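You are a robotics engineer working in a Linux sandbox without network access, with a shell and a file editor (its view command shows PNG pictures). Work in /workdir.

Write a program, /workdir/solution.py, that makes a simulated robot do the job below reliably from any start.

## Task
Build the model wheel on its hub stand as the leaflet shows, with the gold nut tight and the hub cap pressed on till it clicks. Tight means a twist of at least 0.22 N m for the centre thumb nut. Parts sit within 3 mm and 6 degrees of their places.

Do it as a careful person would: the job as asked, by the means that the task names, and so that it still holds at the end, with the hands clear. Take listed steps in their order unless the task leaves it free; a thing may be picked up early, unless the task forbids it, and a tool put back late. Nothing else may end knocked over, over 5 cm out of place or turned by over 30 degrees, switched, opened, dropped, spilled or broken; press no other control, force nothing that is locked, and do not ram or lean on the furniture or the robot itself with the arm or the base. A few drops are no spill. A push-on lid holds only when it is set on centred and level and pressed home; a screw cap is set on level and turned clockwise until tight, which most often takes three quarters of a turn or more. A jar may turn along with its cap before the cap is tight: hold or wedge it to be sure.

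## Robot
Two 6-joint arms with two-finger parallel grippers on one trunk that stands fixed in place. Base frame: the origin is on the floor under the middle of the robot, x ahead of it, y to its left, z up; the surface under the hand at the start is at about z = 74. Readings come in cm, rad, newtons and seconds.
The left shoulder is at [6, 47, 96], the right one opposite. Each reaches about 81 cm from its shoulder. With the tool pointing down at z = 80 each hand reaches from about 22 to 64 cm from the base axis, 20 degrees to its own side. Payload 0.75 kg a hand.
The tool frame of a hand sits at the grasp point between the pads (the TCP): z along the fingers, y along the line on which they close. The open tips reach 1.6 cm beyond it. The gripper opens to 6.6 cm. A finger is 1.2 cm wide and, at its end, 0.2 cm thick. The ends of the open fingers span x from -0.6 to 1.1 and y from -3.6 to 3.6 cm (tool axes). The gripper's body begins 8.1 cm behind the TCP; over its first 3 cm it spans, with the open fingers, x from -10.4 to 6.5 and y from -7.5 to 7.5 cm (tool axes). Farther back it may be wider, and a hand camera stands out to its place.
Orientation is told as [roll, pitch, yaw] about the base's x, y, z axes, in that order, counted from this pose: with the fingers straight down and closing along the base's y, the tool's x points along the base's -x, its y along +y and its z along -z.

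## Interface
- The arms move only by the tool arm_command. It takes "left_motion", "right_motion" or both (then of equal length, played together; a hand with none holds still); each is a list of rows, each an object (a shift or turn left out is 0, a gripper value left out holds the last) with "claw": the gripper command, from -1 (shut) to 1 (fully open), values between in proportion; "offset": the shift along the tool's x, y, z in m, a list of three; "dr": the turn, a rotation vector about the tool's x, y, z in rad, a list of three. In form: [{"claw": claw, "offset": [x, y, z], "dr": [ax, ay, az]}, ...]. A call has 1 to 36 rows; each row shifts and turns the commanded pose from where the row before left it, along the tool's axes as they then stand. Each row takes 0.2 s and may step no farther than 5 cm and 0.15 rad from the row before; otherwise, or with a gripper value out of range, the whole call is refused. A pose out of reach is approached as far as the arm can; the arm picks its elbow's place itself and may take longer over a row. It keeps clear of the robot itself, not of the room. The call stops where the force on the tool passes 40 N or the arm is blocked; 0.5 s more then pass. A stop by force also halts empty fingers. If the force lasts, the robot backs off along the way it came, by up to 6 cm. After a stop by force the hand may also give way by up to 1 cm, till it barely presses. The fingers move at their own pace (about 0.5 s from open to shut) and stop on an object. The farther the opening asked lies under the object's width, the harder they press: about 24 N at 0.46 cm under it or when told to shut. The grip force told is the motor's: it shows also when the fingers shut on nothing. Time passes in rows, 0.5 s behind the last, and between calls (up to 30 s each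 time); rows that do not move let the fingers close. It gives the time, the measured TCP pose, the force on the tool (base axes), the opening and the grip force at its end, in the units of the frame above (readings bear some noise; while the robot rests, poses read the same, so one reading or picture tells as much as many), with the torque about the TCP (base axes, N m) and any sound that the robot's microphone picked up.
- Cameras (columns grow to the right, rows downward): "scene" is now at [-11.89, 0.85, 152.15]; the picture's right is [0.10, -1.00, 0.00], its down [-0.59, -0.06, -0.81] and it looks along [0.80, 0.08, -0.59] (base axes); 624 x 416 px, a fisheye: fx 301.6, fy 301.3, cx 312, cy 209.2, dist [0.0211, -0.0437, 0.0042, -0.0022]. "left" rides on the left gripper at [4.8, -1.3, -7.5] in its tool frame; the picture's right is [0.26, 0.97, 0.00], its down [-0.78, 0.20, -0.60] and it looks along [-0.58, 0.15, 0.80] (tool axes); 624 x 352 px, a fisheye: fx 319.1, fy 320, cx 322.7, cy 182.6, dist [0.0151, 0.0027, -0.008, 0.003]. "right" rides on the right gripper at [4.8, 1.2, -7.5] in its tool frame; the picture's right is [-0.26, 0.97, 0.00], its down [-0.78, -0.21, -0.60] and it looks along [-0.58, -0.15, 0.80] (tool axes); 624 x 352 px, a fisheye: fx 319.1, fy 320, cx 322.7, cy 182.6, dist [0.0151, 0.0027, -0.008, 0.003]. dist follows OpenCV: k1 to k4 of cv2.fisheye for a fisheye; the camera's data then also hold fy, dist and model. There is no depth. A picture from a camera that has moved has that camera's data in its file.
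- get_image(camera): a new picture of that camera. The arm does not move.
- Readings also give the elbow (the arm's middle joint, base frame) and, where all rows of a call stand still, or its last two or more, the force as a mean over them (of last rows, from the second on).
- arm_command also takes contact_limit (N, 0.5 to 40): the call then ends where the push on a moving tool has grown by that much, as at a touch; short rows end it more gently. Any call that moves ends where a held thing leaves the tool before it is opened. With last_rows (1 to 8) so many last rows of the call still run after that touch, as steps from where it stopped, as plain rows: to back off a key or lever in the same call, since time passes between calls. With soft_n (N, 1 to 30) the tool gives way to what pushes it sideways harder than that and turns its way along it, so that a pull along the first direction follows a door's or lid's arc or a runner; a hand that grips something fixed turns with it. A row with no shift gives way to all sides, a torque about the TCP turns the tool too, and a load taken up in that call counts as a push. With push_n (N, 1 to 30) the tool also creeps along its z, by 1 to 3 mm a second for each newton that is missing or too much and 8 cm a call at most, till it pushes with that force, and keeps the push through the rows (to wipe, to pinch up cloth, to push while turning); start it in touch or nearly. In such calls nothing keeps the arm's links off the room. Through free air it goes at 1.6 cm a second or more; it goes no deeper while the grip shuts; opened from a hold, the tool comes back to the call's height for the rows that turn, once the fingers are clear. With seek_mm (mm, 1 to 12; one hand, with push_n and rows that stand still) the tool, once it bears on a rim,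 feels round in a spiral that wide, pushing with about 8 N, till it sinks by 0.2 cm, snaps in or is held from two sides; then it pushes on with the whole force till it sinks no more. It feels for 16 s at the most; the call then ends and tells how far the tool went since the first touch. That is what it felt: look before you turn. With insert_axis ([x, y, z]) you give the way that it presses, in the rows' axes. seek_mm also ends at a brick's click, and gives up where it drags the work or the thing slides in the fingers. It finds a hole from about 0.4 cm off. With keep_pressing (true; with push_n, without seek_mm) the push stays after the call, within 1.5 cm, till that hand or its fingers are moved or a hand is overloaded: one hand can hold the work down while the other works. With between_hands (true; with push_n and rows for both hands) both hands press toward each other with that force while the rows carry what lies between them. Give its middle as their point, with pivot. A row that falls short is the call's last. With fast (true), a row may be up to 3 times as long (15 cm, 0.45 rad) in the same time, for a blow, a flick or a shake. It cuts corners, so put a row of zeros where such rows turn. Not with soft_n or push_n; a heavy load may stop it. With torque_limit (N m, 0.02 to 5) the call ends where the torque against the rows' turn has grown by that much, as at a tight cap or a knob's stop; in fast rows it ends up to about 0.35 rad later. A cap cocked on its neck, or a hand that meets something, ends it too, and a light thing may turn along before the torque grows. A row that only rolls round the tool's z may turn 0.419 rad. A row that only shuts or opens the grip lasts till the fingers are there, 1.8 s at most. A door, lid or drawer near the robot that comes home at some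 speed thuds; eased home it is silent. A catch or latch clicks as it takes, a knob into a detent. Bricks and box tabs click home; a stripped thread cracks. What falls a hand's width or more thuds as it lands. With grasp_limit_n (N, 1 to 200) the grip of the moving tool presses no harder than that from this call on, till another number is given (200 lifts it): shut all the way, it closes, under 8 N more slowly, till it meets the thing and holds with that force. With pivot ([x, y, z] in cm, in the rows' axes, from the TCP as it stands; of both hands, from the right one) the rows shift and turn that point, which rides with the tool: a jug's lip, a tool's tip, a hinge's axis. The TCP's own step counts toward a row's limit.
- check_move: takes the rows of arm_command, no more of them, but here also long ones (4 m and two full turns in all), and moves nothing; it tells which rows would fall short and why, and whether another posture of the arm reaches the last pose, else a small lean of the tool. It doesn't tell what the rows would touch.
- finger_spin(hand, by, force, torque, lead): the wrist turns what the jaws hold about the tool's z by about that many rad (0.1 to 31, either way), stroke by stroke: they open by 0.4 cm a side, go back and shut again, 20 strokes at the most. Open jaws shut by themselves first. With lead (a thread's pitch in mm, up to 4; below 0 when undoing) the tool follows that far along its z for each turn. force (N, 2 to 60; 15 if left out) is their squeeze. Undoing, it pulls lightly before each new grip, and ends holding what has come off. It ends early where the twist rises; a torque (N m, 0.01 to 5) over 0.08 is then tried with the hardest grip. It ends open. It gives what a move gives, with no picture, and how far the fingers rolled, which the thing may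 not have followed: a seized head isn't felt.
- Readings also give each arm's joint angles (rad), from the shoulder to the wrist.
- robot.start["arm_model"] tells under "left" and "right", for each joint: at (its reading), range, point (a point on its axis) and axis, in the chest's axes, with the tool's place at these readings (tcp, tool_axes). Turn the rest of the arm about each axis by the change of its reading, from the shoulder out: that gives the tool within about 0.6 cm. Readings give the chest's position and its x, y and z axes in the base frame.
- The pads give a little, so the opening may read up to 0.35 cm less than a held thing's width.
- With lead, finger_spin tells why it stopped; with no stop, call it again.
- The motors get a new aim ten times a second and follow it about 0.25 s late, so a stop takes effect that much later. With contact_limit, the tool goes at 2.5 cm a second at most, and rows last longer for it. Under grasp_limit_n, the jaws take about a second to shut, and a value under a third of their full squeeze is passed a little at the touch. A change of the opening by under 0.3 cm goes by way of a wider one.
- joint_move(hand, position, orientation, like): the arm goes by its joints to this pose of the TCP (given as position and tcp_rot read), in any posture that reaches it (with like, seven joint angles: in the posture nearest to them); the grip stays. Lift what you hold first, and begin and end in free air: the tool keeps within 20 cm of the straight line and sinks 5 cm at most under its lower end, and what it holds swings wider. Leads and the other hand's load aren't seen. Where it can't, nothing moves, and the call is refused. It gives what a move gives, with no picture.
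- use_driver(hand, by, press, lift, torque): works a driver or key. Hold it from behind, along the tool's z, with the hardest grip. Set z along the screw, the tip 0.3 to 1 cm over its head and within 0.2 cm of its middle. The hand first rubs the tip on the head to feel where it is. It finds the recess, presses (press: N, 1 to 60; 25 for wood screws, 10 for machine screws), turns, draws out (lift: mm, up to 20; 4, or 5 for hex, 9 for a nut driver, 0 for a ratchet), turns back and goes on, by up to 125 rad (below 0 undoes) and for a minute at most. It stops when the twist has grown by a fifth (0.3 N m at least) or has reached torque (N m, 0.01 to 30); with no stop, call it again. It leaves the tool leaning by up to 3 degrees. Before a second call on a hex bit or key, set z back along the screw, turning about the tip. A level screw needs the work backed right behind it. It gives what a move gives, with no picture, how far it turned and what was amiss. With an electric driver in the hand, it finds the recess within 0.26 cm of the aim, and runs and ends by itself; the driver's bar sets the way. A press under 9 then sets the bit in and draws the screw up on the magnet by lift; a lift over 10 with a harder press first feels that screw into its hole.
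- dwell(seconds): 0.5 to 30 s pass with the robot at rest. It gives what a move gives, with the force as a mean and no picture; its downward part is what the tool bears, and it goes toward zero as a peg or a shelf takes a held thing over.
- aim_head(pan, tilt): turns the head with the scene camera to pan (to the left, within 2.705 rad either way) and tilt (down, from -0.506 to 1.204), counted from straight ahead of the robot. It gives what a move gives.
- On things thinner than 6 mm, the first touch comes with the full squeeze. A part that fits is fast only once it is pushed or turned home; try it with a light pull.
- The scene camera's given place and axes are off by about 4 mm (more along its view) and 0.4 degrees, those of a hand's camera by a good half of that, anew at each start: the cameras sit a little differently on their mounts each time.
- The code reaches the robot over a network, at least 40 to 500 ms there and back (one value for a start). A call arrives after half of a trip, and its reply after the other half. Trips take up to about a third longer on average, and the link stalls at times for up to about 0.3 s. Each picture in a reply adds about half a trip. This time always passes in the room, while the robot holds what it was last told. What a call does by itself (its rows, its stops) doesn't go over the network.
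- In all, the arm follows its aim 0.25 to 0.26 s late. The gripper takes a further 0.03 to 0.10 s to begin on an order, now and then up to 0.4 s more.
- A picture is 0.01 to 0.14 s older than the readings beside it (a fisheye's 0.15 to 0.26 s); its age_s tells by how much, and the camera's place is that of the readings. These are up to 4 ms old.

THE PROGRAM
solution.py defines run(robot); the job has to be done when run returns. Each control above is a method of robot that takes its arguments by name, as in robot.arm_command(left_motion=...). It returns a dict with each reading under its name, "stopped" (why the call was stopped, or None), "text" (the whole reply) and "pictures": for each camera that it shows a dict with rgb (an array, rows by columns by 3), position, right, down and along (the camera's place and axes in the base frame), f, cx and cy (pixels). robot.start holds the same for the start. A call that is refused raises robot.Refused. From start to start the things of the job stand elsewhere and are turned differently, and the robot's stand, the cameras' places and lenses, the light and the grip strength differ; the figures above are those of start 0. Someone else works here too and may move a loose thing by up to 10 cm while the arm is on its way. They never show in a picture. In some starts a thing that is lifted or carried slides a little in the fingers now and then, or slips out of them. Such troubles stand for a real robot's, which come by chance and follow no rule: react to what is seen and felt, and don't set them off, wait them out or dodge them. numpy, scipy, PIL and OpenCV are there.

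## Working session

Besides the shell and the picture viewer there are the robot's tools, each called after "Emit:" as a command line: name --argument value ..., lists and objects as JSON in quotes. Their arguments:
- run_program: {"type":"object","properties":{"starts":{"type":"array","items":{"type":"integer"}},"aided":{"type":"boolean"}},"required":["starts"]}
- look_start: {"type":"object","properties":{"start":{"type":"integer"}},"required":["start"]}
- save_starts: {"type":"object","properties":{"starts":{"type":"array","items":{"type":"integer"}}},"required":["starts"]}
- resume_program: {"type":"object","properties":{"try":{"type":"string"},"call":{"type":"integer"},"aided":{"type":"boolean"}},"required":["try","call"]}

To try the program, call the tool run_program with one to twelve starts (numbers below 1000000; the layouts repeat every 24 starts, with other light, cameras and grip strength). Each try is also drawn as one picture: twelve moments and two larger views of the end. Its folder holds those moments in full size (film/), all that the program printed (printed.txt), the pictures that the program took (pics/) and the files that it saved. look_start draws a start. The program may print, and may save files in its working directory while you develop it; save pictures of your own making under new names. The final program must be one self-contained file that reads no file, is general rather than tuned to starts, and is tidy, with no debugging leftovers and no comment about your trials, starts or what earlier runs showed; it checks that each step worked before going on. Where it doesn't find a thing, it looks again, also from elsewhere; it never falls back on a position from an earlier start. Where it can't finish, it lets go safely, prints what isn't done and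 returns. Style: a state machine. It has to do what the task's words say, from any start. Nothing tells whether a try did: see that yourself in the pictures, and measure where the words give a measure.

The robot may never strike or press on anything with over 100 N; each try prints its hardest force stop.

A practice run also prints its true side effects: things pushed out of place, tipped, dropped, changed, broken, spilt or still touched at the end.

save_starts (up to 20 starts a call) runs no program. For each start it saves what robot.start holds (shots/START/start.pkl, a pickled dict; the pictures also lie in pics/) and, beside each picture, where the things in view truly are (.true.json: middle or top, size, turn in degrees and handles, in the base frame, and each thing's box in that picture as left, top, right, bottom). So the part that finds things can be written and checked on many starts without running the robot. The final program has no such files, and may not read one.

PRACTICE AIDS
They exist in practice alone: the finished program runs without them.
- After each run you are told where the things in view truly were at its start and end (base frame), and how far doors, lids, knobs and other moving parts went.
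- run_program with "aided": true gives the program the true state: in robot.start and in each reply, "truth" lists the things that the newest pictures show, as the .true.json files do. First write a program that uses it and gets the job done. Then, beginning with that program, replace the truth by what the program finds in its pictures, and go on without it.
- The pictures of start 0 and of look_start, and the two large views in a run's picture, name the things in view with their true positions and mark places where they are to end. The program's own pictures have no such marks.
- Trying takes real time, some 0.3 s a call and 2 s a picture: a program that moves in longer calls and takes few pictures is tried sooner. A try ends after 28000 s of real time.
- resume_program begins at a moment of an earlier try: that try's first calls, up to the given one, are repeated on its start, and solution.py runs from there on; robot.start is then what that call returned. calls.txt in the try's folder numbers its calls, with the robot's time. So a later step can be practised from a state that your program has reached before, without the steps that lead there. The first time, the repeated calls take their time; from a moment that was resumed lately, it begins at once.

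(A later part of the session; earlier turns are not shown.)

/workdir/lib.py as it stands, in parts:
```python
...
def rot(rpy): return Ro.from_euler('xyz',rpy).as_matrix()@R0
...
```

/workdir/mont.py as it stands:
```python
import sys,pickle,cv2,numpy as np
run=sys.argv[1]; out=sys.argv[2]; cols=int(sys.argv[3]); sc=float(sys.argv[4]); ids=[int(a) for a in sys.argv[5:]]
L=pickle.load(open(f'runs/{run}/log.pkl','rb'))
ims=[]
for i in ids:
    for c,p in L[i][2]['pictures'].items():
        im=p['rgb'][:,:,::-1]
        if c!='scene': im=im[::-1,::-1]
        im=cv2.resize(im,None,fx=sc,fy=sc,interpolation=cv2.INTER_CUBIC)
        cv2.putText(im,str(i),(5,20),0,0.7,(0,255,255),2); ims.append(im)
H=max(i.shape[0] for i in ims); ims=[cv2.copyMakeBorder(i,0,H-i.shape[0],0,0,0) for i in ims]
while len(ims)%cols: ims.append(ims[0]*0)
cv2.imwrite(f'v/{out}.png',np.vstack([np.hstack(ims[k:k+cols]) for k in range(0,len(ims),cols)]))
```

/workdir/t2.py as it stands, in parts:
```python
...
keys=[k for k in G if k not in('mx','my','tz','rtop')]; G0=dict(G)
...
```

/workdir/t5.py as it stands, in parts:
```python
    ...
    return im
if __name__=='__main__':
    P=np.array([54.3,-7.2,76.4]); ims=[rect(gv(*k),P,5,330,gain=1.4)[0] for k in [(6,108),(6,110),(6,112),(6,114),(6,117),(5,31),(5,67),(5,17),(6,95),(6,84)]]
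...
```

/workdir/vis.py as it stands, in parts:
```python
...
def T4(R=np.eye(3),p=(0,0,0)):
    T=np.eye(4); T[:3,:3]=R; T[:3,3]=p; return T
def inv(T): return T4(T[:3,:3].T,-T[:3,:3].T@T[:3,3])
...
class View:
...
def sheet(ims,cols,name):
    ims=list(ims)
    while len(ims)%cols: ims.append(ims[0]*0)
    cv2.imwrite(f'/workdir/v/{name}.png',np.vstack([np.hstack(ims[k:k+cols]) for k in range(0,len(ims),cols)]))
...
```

View /workdir/start0/pics/000_scene.png

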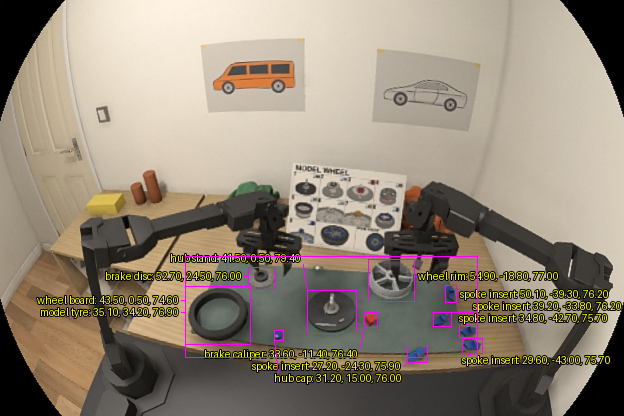

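```bash
cd /workdir && cat solution.py && python -c "
import pickle
for r in ['007_start9','007_start10','007_start11','007_start7']:
    L=pickle.load(open(f'runs/{r}/log.pkl','rb'))
    print(r,[(i,list(l[2]['pictures'])[0]) for i,l in enumerate(L) if l[2].get('pictures')])
print(L[0][2].keys())
for t in L[0][2]['truth']: print(t)
"; cat t4.py; cat t2.py
```

```text
import sys; sys.path.insert(0,'/workdir')
from lib import *
def run(robot):
    d=Dev(robot)
    try: main(d)
    finally: d.save()
def main(d):
    T={t['name']:np.array(t['centre']) for t in d.truth}
    A={h:Arm(d,h) for h in SH}
    def hop(h,p,R,z=93,**k):
        a=A[h]
        if a.p[2]<z-1:
            up=a.p*[1,1,0]+[0,0,z]
            while ik(h,up,a.R) is None: up[:2]+=(SH[h]-up)[:2]*0.02
            a.line(up,hold=0)
        up=p*[1,1,0]+[0,0,max(z,p[2])]
        while ik(h,up,R) is None: up[:2]+=(SH[h]-up)[:2]*0.02
        a.jmove(up,R,hold=0); a.line(p,hold=2,**k)
    def look(h,target,tilt,dist,daz=0,spin=0):
        for tl in np.arange(tilt,0.8,0.08):
            R=tool(azim(h,target)+daz,tl,spin)
            cam=np.array([4.8,-1.3 if h=='left' else 1.2,-7.5]); dr=np.array([-0.33,0.1 if h=='left' else -0.1,0.94])
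            p=np.array(target)-R@(cam+dist*dr); q=ik(h,p,R)
            if q is not None and q[2]>0.35: break
        if q is None or q[4]<0.15 or abs(q[5])>2.9: print('skip',target,tilt,daz,spin,q); return
        hop(h,p,R,z=88); d.pic(h)
    S=T['hub stand']
    if abs(S[1]-0.5)<.1:
        A['left'].jmove(np.array([36,12,97.]),tool(-1.3,0.75))
        A['right'].jmove(np.array([33,-12,97.]),tool(1.0,0.1))
        d.pic('left')
        A['right'].jmove(np.array([33,-12,92.]),tool(1.0,0.1,-1.0)); d.pic('left')
        A['right'].jmove(np.array([33,-12,92.]),tool(1.0,0.1,-2.5)); d.pic('left')
        A['right'].jmove(np.array([33,-12,92.]),tool(1.0,0.1,0.5)); d.pic('left')
        A['right'].jmove(np.array([33,-12,92.]),tool(1.0,0.1,2.1)); d.pic('left')
        A['right'].jmove(np.array([33,-12,92.]),tool(1.0,0.1,-1.0),claw=-1,hold=3); d.pic('left')
        for c in (0.5,0,-0.5,-0.8,-1,1):
            A['left'].send([],claw=c,hold=3); A['left'].show(); d.pic('left')
        A['left'].jmove(np.array([28,30,100.]),tool(-0.6,0))
        a=A['right']; az=azim('right',S); R=tool(az,0.35)
        hop('right',S*[1,1,0]+[0,0,83],R,claw=1); a.show(); d.pic('right')
        a.send([],claw=-1,hold=4); a.show()
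        for k in range(6):
            a.line(a.p+0.5*np.array([np.sin(az),-np.cos(az),0]),hold=1); a.show('pull')
        d.pic('right'); print(d.things('stand'),d.things('board'))
        a.line(a.p-3*np.array([np.sin(az),-np.cos(az),0]),hold=1)
        a.send([],claw=1,hold=3); a.line(a.p+[0,0,8])
    else:
        for h in SH: A[h].jmove(np.array([28,-30*SG[h],100.]),tool(0.6*SG[h],0))
        d.call('aim_head',pan=0,tilt=0.9); d.pic('scene')
        for h in SH:
            look(h,S,0.1,25); look(h,S,0.3,20,0.5*SG[h])
            for t in list(d.log[-1][2]['truth'] if 0 else [t for n,k,r in d.log for t in r.get('truth',[]) if 'scene' in r['pictures'] and n=='get_image']):
                if t['tilt'] and (t['centre'][1]>-3)==(h=='left'):
                    print(t); look(h,np.array(t['centre']),0,15); look(h,np.array(t['centre']),0,15,spin=1.5*SG[h])
            hop(h,np.array([28,-30*SG[h],100.]),tool(0.6*SG[h],0))
007_start9 [(0, 'scene'), (4, 'scene'), (7, 'left'), (10, 'left'), (13, 'left'), (17, 'left'), (21, 'left'), (25, 'left'), (31, 'right'), (34, 'right'), (37, 'right'), (41, 'right'), (45, 'right'), (49, 'right')]
007_start10 [(0, 'scene'), (4, 'scene'), (7, 'left'), (10, 'left'), (13, 'left'), (17, 'left'), (23, 'right'), (26, 'right')]
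007_start11 [(0, 'scene'), (4, 'scene'), (7, 'left'), (10, 'left'), (16, 'right'), (19, 'right'), (22, 'right'), (26, 'right')]
007_start7 [(0, 'scene'), (3, 'left'), (5, 'left'), (7, 'left'), (9, 'left'), (11, 'left'), (13, 'left'), (15, 'left'), (17, 'left'), (19, 'left'), (21, 'left'), (23, 'left'), (25, 'left'), (29, 'right'), (37, 'right')]
dict_keys(['stopped', 'text', 'time_s', 'left_position', 'left_tcp_rot', 'left_force', 'left_wrist_torque', 'left_width', 'left_finger_force', 'left_joint angles', 'left_elbow', 'right_position', 'right_tcp_rot', 'right_force', 'right_wrist_torque', 'right_width', 'right_finger_force', 'right_joint angles', 'right_elbow', 'chest position', 'chest axes', 'head pan, tilt', 'truth', 'pictures', 'arm_model'])
{'name': 'brake disc', 'centre': [61.6, 19.5, 76.0], 'size': [9.2, 9.2, 1.6], 'yaw': 79.0, 'tilt': 0, 'foot_top_z': [75.2, 76.8]}
{'name': 'brake caliper', 'centre': [52.3, 11.1, 76.4], 'size': [2.5, 2.8, 2.4], 'yaw': 114.0, 'tilt': 0, 'foot_top_z': [75.2, 77.5]}
{'name': 'wheel rim', 'centre': [54.3, -17.1, 77.0], 'size': [15.2, 15.2, 3.6], 'yaw': -177.0, 'tilt': 0, 'foot_top_z': [75.2, 78.8]}
{'name': 'model tyre', 'centre': [40.1, 31.5, 76.9], 'size': [18.4, 18.4, 3.4], 'yaw': -14.0, 'tilt': 0, 'foot_top_z': [75.2, 78.6]}
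{'name': 'spacer collar', 'centre': [58.4, 29.0, 75.6], 'size': [3.6, 3.6, 0.9], 'yaw': -48.0, 'tilt': 0, 'foot_top_z': [75.2, 76.1]}
{'name': 'spoke insert', 'centre': [59.3, -3.7, 76.2], 'size': [2.8, 6.9, 2.1], 'yaw': -77.0, 'tilt': 0, 'foot_top_z': [75.2, 77.3]}
{'name': 'spoke insert', 'centre': [39.4, -28.4, 76.2], 'size': [2.8, 6.9, 2.1], 'yaw': 77.0, 'tilt': 0, 'foot_top_z': [75.2, 77.3]}
{'name': 'spoke insert', 'centre': [30.9, -13.7, 75.0], 'size': [2.8, 6.9, 2.1], 'yaw': 160.0, 'tilt': 0, 'foot_top_z': [74.0, 76.1]}
{'name': 'spoke insert', 'centre': [31.8, -38.9, 75.6], 'size': [2.8, 6.9, 2.1], 'yaw': 176.0, 'tilt': 36, 'foot_top_z': [73.8, 77.4]}
{'name': 'spoke insert', 'centre': [61.3, -30.1, 76.2], 'size': [2.8, 6.9, 2.1], 'yaw': -79.0, 'tilt': 0, 'foot_top_z': [75.2, 77.3]}
{'name': 'centre thumb nut', 'centre': [30.2, 6.2, 74.6], 'size': [3.5, 3.5, 1.3], 'yaw': 20.0, 'tilt': 0, 'foot_top_z': [74.0, 75.3]}
{'name': 'hub cap', 'centre': [35.8, -3.6, 76.0], 'size': [2.5, 2.5, 1.6], 'yaw': -38.0, 'tilt': 0, 'foot_top_z': [75.2, 76.7]}
{'name': 'hub stand', 'centre': [46.5, 0.5, 79.4], 'size': [15.0, 15.0, 8.4], 'yaw': -90.0, 'tilt': 0, 'foot_top_z': [75.2, 83.6]}
{'name': 'wheel board', 'centre': [48.5, 0.5, 74.6], 'size': [82.0, 31.0, 1.2], 'yaw': -90.0, 'tilt': 0, 'foot_top_z': [74.0, 75.2]}
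from geo import *
from lib import *
from scipy.optimize import least_squares
L={6:pickle.load(open('runs/006_start8/log.pkl','rb')),5:pickle.load(open('runs/005_start8/log.pkl','rb'))}
G,Bp,F=pickle.load(open('fit1.pkl','rb'))
D=[]
for run,i,h,T in F:
    if h!='right' or (run,i) in [(6,91),(6,117),(5,36)]: continue
    r=L[run][i-1][2]; v=View(L[run][i][2]['pictures'][h]); q=jq(r,h); Tt=T4(rot(r[h+'_tcp_rot']),r[h+'_position'])
    D.append((run,i,q,v.read,T,inv(Tt)@v.read,r))
X=D[0][5]; print(X.round(3)); print(np.std([d[5][:3,3] for d in D],0), np.std([lg(X[:3,:3].T@d[5][:3,:3]) for d in D],0))
def grav(q,h='right'):
    out=np.zeros(6); s=SG[h]
    def U(q):
        A=Rz(s*q[0]); el=A@Ry(q[1]+KINK)@[0,0,UP]; B=A@Ry(q[1]+q[2]); w=el+B@[0,0,FORE]; p,R=fk(h,q)
        return (0.8*el[2]*.6+0.8*(el[2]+w[2])/2+0.7*(w[2]+9*R[2,2]))/50
    for j in range(6): out[j]=-(U(q+1e-4*np.eye(6)[j])-U(q))/1e-4
    return out
def model(x,d,use):
    q=d[2]; dq=x[:6]+x[12:18]*grav(q)*use[0]+use[1]*x[18:24]*np.tanh(grav(q)*30)
    p0,R0_=fk('right',q); p,R=fk('right',q+dq)
    return twist(x[24:30]*use[2],SH['right'])@T4(R,p)@inv(T4(R0_,p0))@d[3]@T4(rv(x[6:9]),x[9:12])
for use in ([0,0,0],[1,0,0],[1,1,0],[1,1,1]):
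    def res(x):
        o=[]
        for d in D:
            E=model(x,d,use)@inv(d[4]); p=np.array(d[6]['right_position']); o+=list(app(E,p)-p)+list(lg(E[:3,:3])*15)
        return np.r_[o,x*np.r_[[.3]*6,[3]*3,[.1]*3,[.3]*12,[1]*3,[.1]*3]]
    s=least_squares(res,np.zeros(30),loss='soft_l1',f_scale=0.05); r=s.fun[:-30].reshape(-1,6); print(use,s.x.round(4),'\nrms mm',(r[:,:3].std(0)*10).round(2),'deg',np.degrees(r[:,3:].std(0)/15).round(2))
for d,x in zip(D,r): print(d[:2],(x[:3]*10).round(1),np.degrees(x[3:]/15).round(2),d[6]['right_force'])
from geo import *
import sys
from lib import *
L6=pickle.load(open('runs/006_start8/log.pkl','rb')); L5=pickle.load(open('runs/005_start8/log.pkl','rb'))
items=[(L6,i,'right') for i in (64,66,68,70,72,74,76,78,80,82,84,86,88,91,93,95,97,99,101,103,105,108,110,112,114,117)]+[(L5,i,'right') for i in (13,15,17,19,22)]+[(L5,i,'left') for i in (52,54,57,62,64,67)]+[(L5,i,'right') for i in (34,36,39,41)]
V=[View(L[i][2]['pictures'][h]) for L,i,h in items]
mask={}
for h in ('left','right'):
    a=np.stack([r['pictures'][h]['rgb'].max(2) for L in (L5,L6[:131]) for n,k,r in L if h in r.get('pictures',{})])
    m=(np.percentile(a,85,axis=0)<75).astype(np.uint8); mask[h]=cv2.dilate(cv2.morphologyEx(m,cv2.MORPH_CLOSE,np.ones((9,9))),np.ones((9,9)))>0
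pickle.dump(mask,open('mask.pkl','wb'))
truth=L6[0][2]['truth']; G.update(taba=-0.95,sb=0.9,fr=2.2,fz=1.9,ar=1.15,az=3.6,pz=5.0,tr=0.55,rh=2.2,rb=7.0,rbi=6.8,rs=0.45,rsz=3.5,dz=0.4,dhr=2.35,tabr=5.4)
Bp={k:T for k,(m,T) in place(build(G),truth).items()}; names=list(Bp)
keys=[k for k in G if k not in('mx','my','tz','rtop')]; G0=dict(G)
def twist(x,c): return T4(rv(x[:3]),c+x[3:]-rv(x[:3])@c)
Ms=build(G)
for (L,i,h),v in zip(items,V): fitcam(v,{k:(Ms[k],Bp[k]) for k in names},mask[h],np.array(L[i-1][2][h+'_position']),[0.025]*3+[0.35]*3)
for it,rng in enumerate([5,5,5,5,4,4,4,3,3,3,3,2,2,2]):
    Ms=build(G); Md=[build({**G,k:G[k]+0.01}) for k in keys] 
    nv=len(V); N=6*nv+3*len(names)+len(keys); Hs=np.zeros((N,N)); b=np.zeros(N); tot=[]
    for a,v in enumerate(V):
        B={k:(Ms[k],Bp[k]) for k in names}
        for bi,k in enumerate(names):
            if k=='wheel rim' and items[a][0] is L5 and items[a][1]>24: continue
            i,uv,n=visible(v,B,k,mask[items[a][2]])
            if len(i)<4: continue
            off,w=search(v,uv,n,rng); w=w/(1+(off/(0.25*rng))**2)
            P=app(Bp[k],Ms[k].P[i]); J=np.zeros((len(i),N)); d=lambda Q:((v.pix(Q)-uv)*n).sum(1)
            for j in range(6): J[:,6*a+j]=d(app(inv(twist(np.eye(6)[j]*1e-4,v.T[:3,3])),P))/1e-4
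            for jj,j in enumerate((2,3,4)): J[:,6*nv+3*bi+jj]=d(app(twist(np.eye(6)[j]*1e-4,Bp[k][:3,3]),P))/1e-4
            for j,Mj in enumerate(Md): J[:,6*nv+3*len(names)+j]=d(app(Bp[k],Mj[k].P[i]))/0.01
            nz=np.nonzero(np.abs(J).sum(0)>1e-6)[0]; J=J[:,nz]
            Hs[np.ix_(nz,nz)]+=J.T@(J*w[:,None]); b[nz]+=J.T@(w*off); tot.append(np.abs(off[w>0.1]))
    pr=np.r_[np.tile([1/0.03**2]*3+[1/0.5**2]*3,nv),np.tile([1/0.002**2,1/0.01**2,1/0.01**2],len(names)),np.full(len(keys),1/0.1**2)]
    x=np.linalg.solve(Hs+np.diag(pr),b)
    for a,v in enumerate(V): v.T=twist(x[6*a:6*a+6],v.T[:3,3])@v.T
    for bi,k in enumerate(names):
        if k not in('hub stand','wheel board'): Bp[k]=twist(np.r_[0,0,x[6*nv+3*bi:6*nv+3*bi+3],0],Bp[k][:3,3])@Bp[k]
    if Md:
        for j,k in enumerate(keys): G[k]+=x[6*nv+3*len(names)+j]
    print(it,np.median(np.concatenate(tot)))
print({k:round(float(x),3) for k,x in G.items()})
print({k:T[:3,3].round(2) for k,T in Bp.items()})
for (L,i,h),v in zip(items,V):
    p,R=np.array(L[i-1][2][h+'_position']),rot(L[i-1][2][h+'_tcp_rot'])
    E=v.T@inv(v.read); print(i,h,jq(L[i-1][2],h).round(2),'dp',(app(E,p)-p).round(2),'dr',np.degrees(lg(E[:3,:3])).round(2))
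pickle.dump((G,Bp,[(5 if L is L5 else 6,i,h,v.T) for (L,i,h),v in zip(items,V)]),open('fit1.pkl','wb'))
Ms=build(G);B={k:(Ms[k],Bp[k]) for k in names}
ims=[]
for a in (10,27,28,14,17,20):
    v=V[a]; ims.append(draw(v,B,3,mask[items[a][2]],crop=(322,120,210,230)))
sheet(ims,3,'a')
```

```bash
cd /workdir && python mont.py 007_start9 a 3 1 4 7 13 17 21 25 31 34 37 41 45 49 && python mont.py 007_start10 b 3 1 4 7 10 13 17 23 && python mont.py 007_start11 c 3 1 4 7 16 19 22 26
```

```text
(no output)
```

View /workdir/v/a.png

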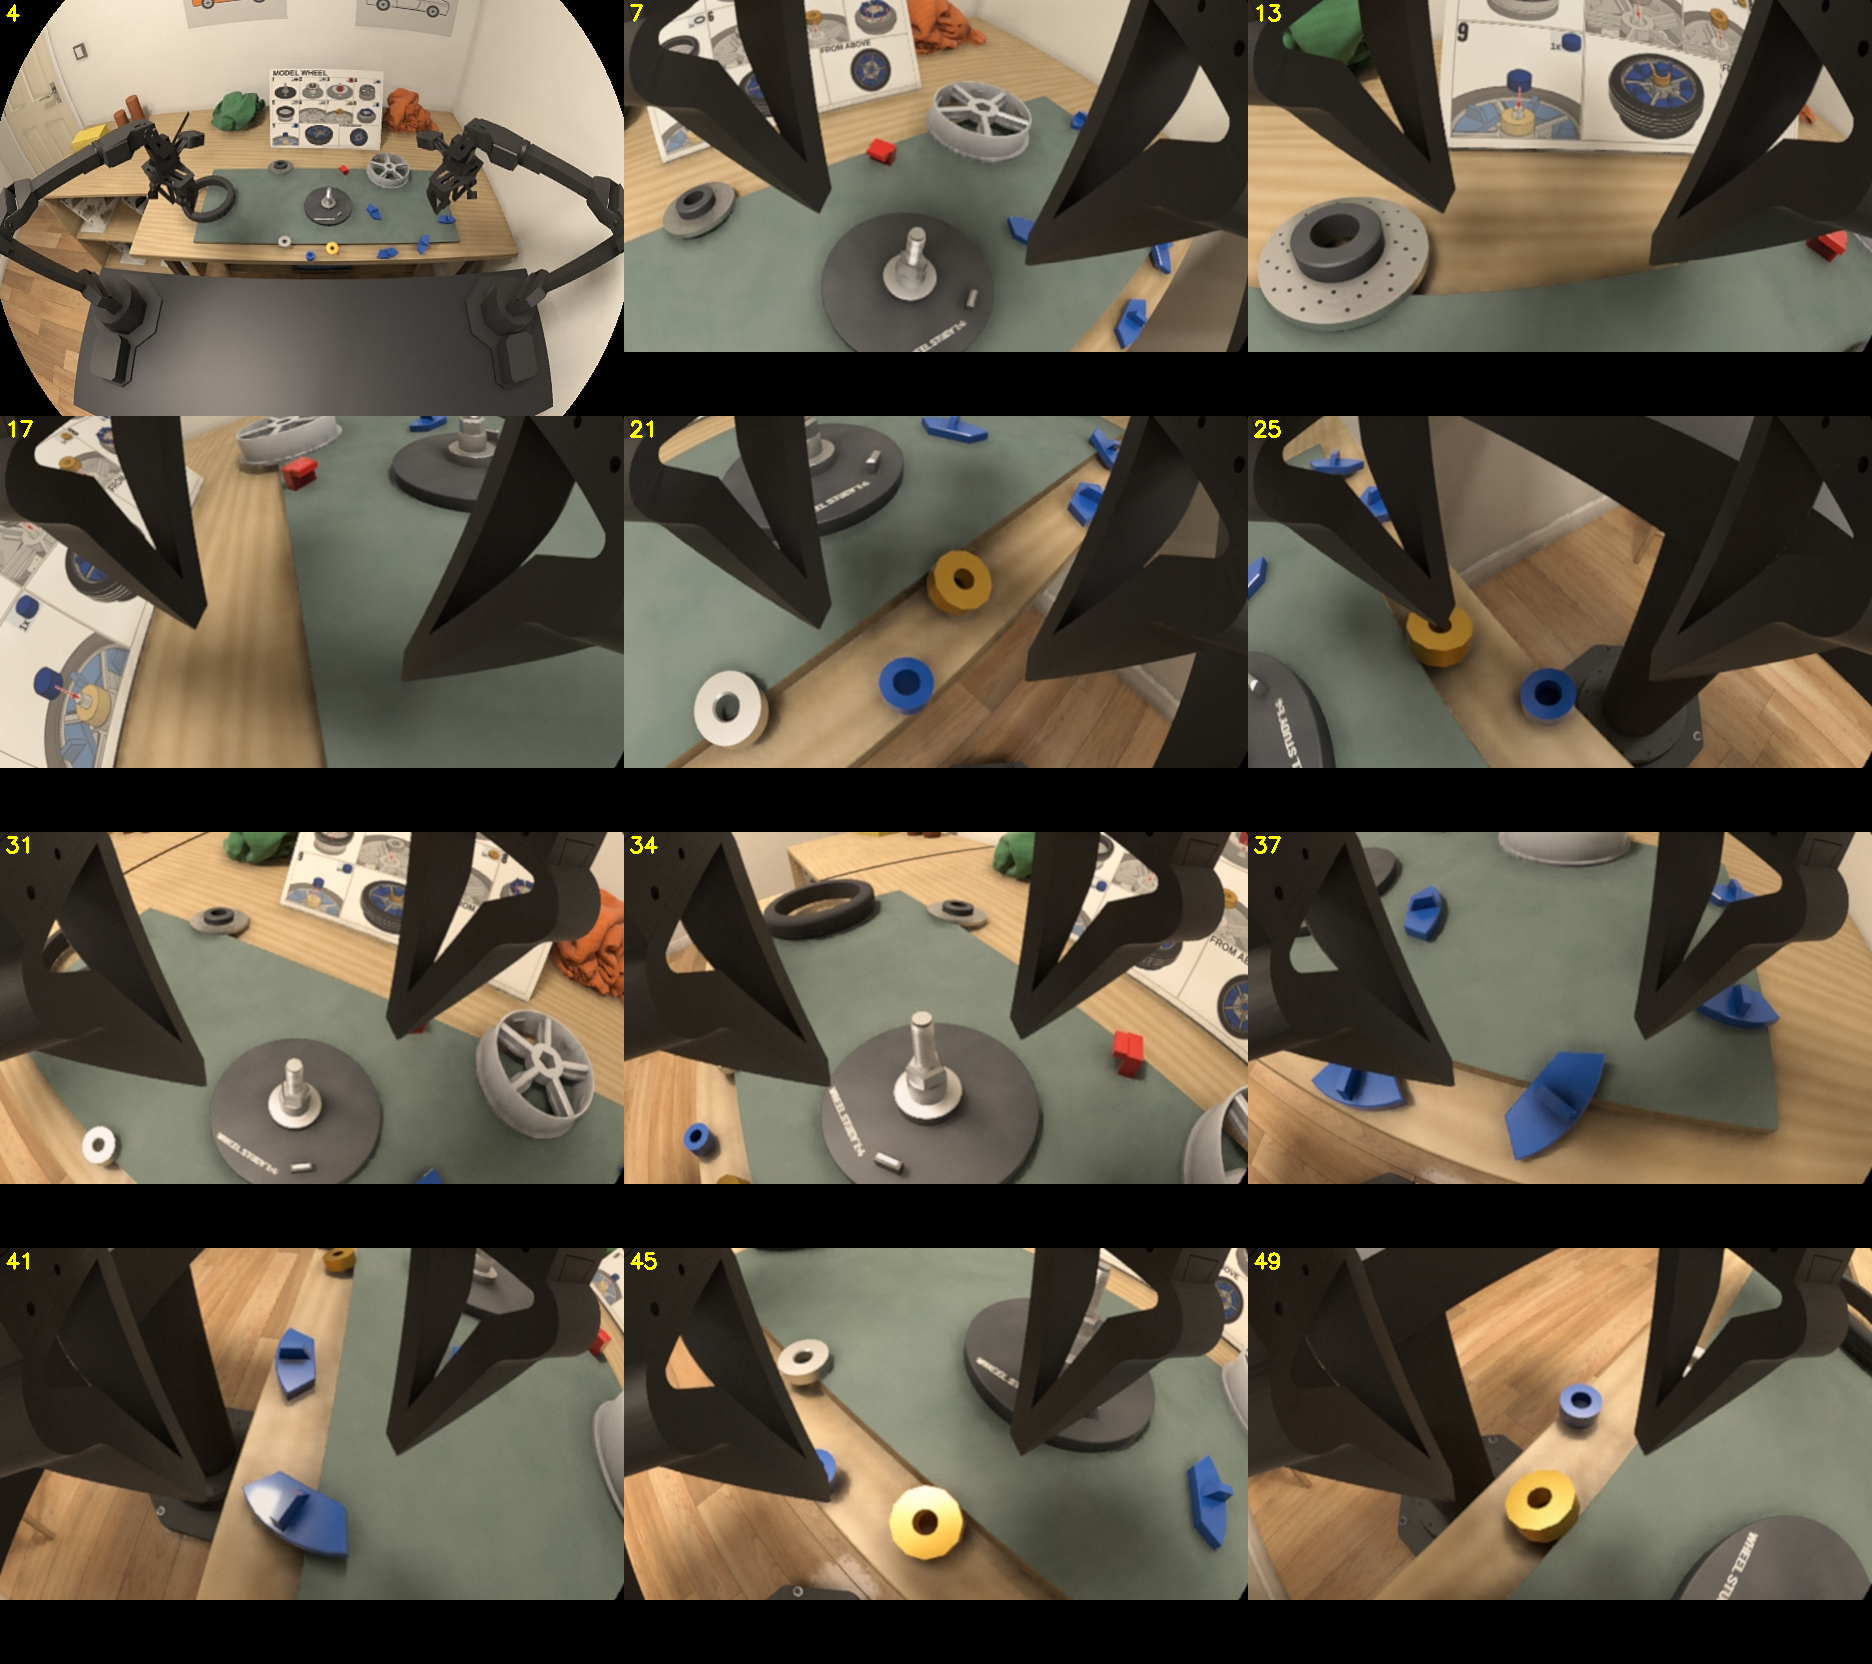

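View /workdir/v/b.png

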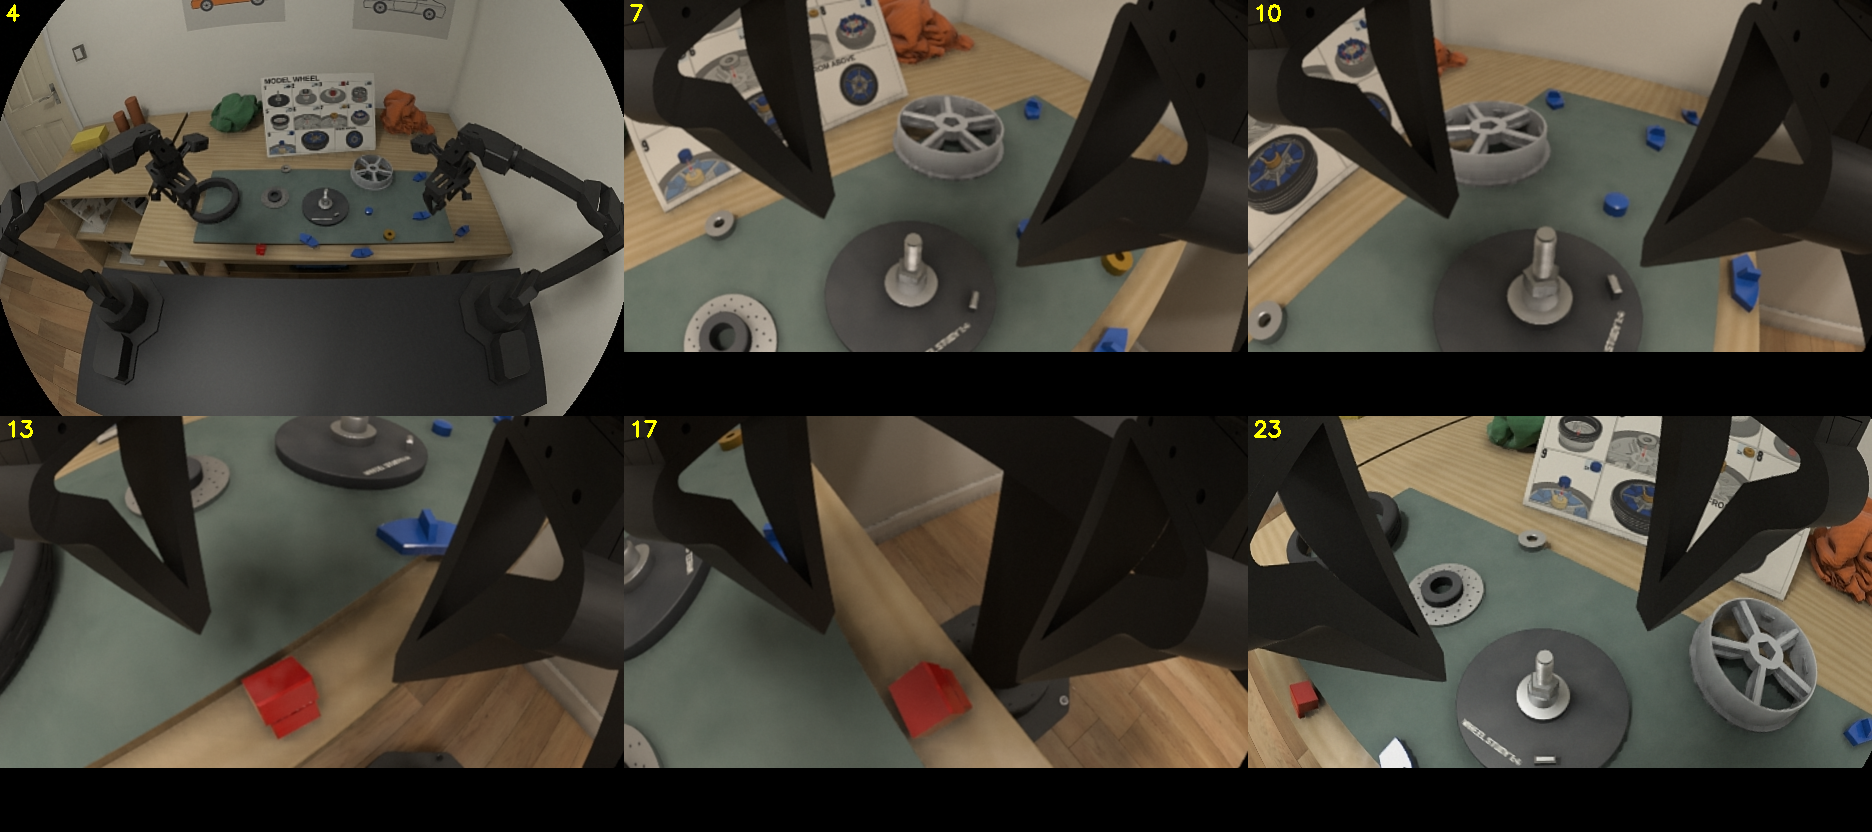

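View /workdir/v/c.png

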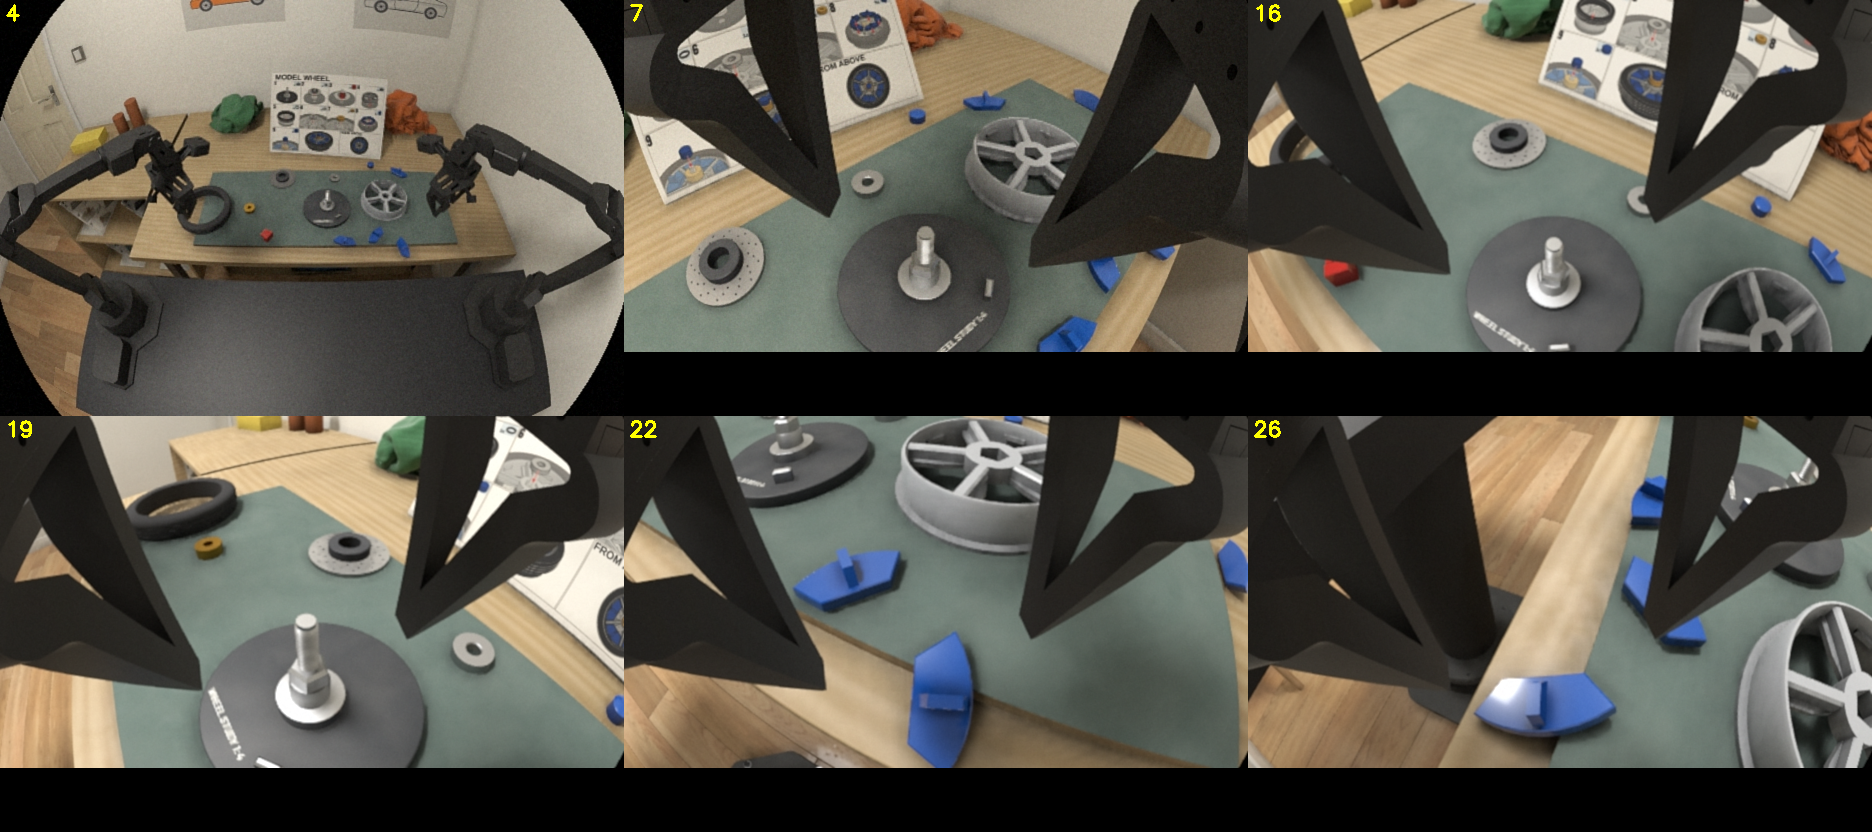

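```bash
cd /workdir && cat > t6.py <<'E'
from vis import *
from lib import *
L=pickle.load(open('runs/007_start7/log.pkl','rb'))
def toolview(L,i,h):
    v=View(L[i][2]['pictures'][h]); r=L[i-1][2] if i else L[0][2]
    v.T=inv(T4(rot(r[h+'_tcp_rot']),r[h+'_position']))@v.read; v.w=r[h+'_width']; return v
def big(v,sc=2,g=2.0):
    im=(255*(v.rgb[:,:,::-1]/255.)**(1/g)).astype(np.uint8); im=cv2.resize(im,None,fx=sc,fy=sc,interpolation=cv2.INTER_CUBIC)
    for x in range(0,624,50): cv2.putText(im,str(x),(int(x*sc),12),0,0.4,(0,255,255),1)
    for y in range(0,352,50): cv2.putText(im,str(y),(0,int(y*sc)),0,0.4,(0,255,255),1)
    for x in range(0,624,50):
        for y in range(0,352,50): cv2.circle(im,(int((x+.5)*sc),int((y+.5)*sc)),1,(0,255,255),-1)
    return im
if __name__=='__main__':
    V=[toolview(L,i,'left') for i in (25,17,19,23)]; print([v.w for v in V],V[0].T.round(3))
    sheet([big(v,1.6) for v in V],2,'a')
E
python t6.py; python mont.py 007_start7 b 3 1 3 5 7 9 11 13
```

```text
[6.58, 3.31, 1.7, 0.0] [[ 2.560e-01 -7.760e-01 -5.770e-01  4.690e+00]
 [ 9.670e-01  2.060e-01  1.520e-01 -1.284e+00]
 [ 1.000e-03 -5.960e-01  8.030e-01 -7.572e+00]
 [ 0.000e+00  0.000e+00  0.000e+00  1.000e+00]]
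```

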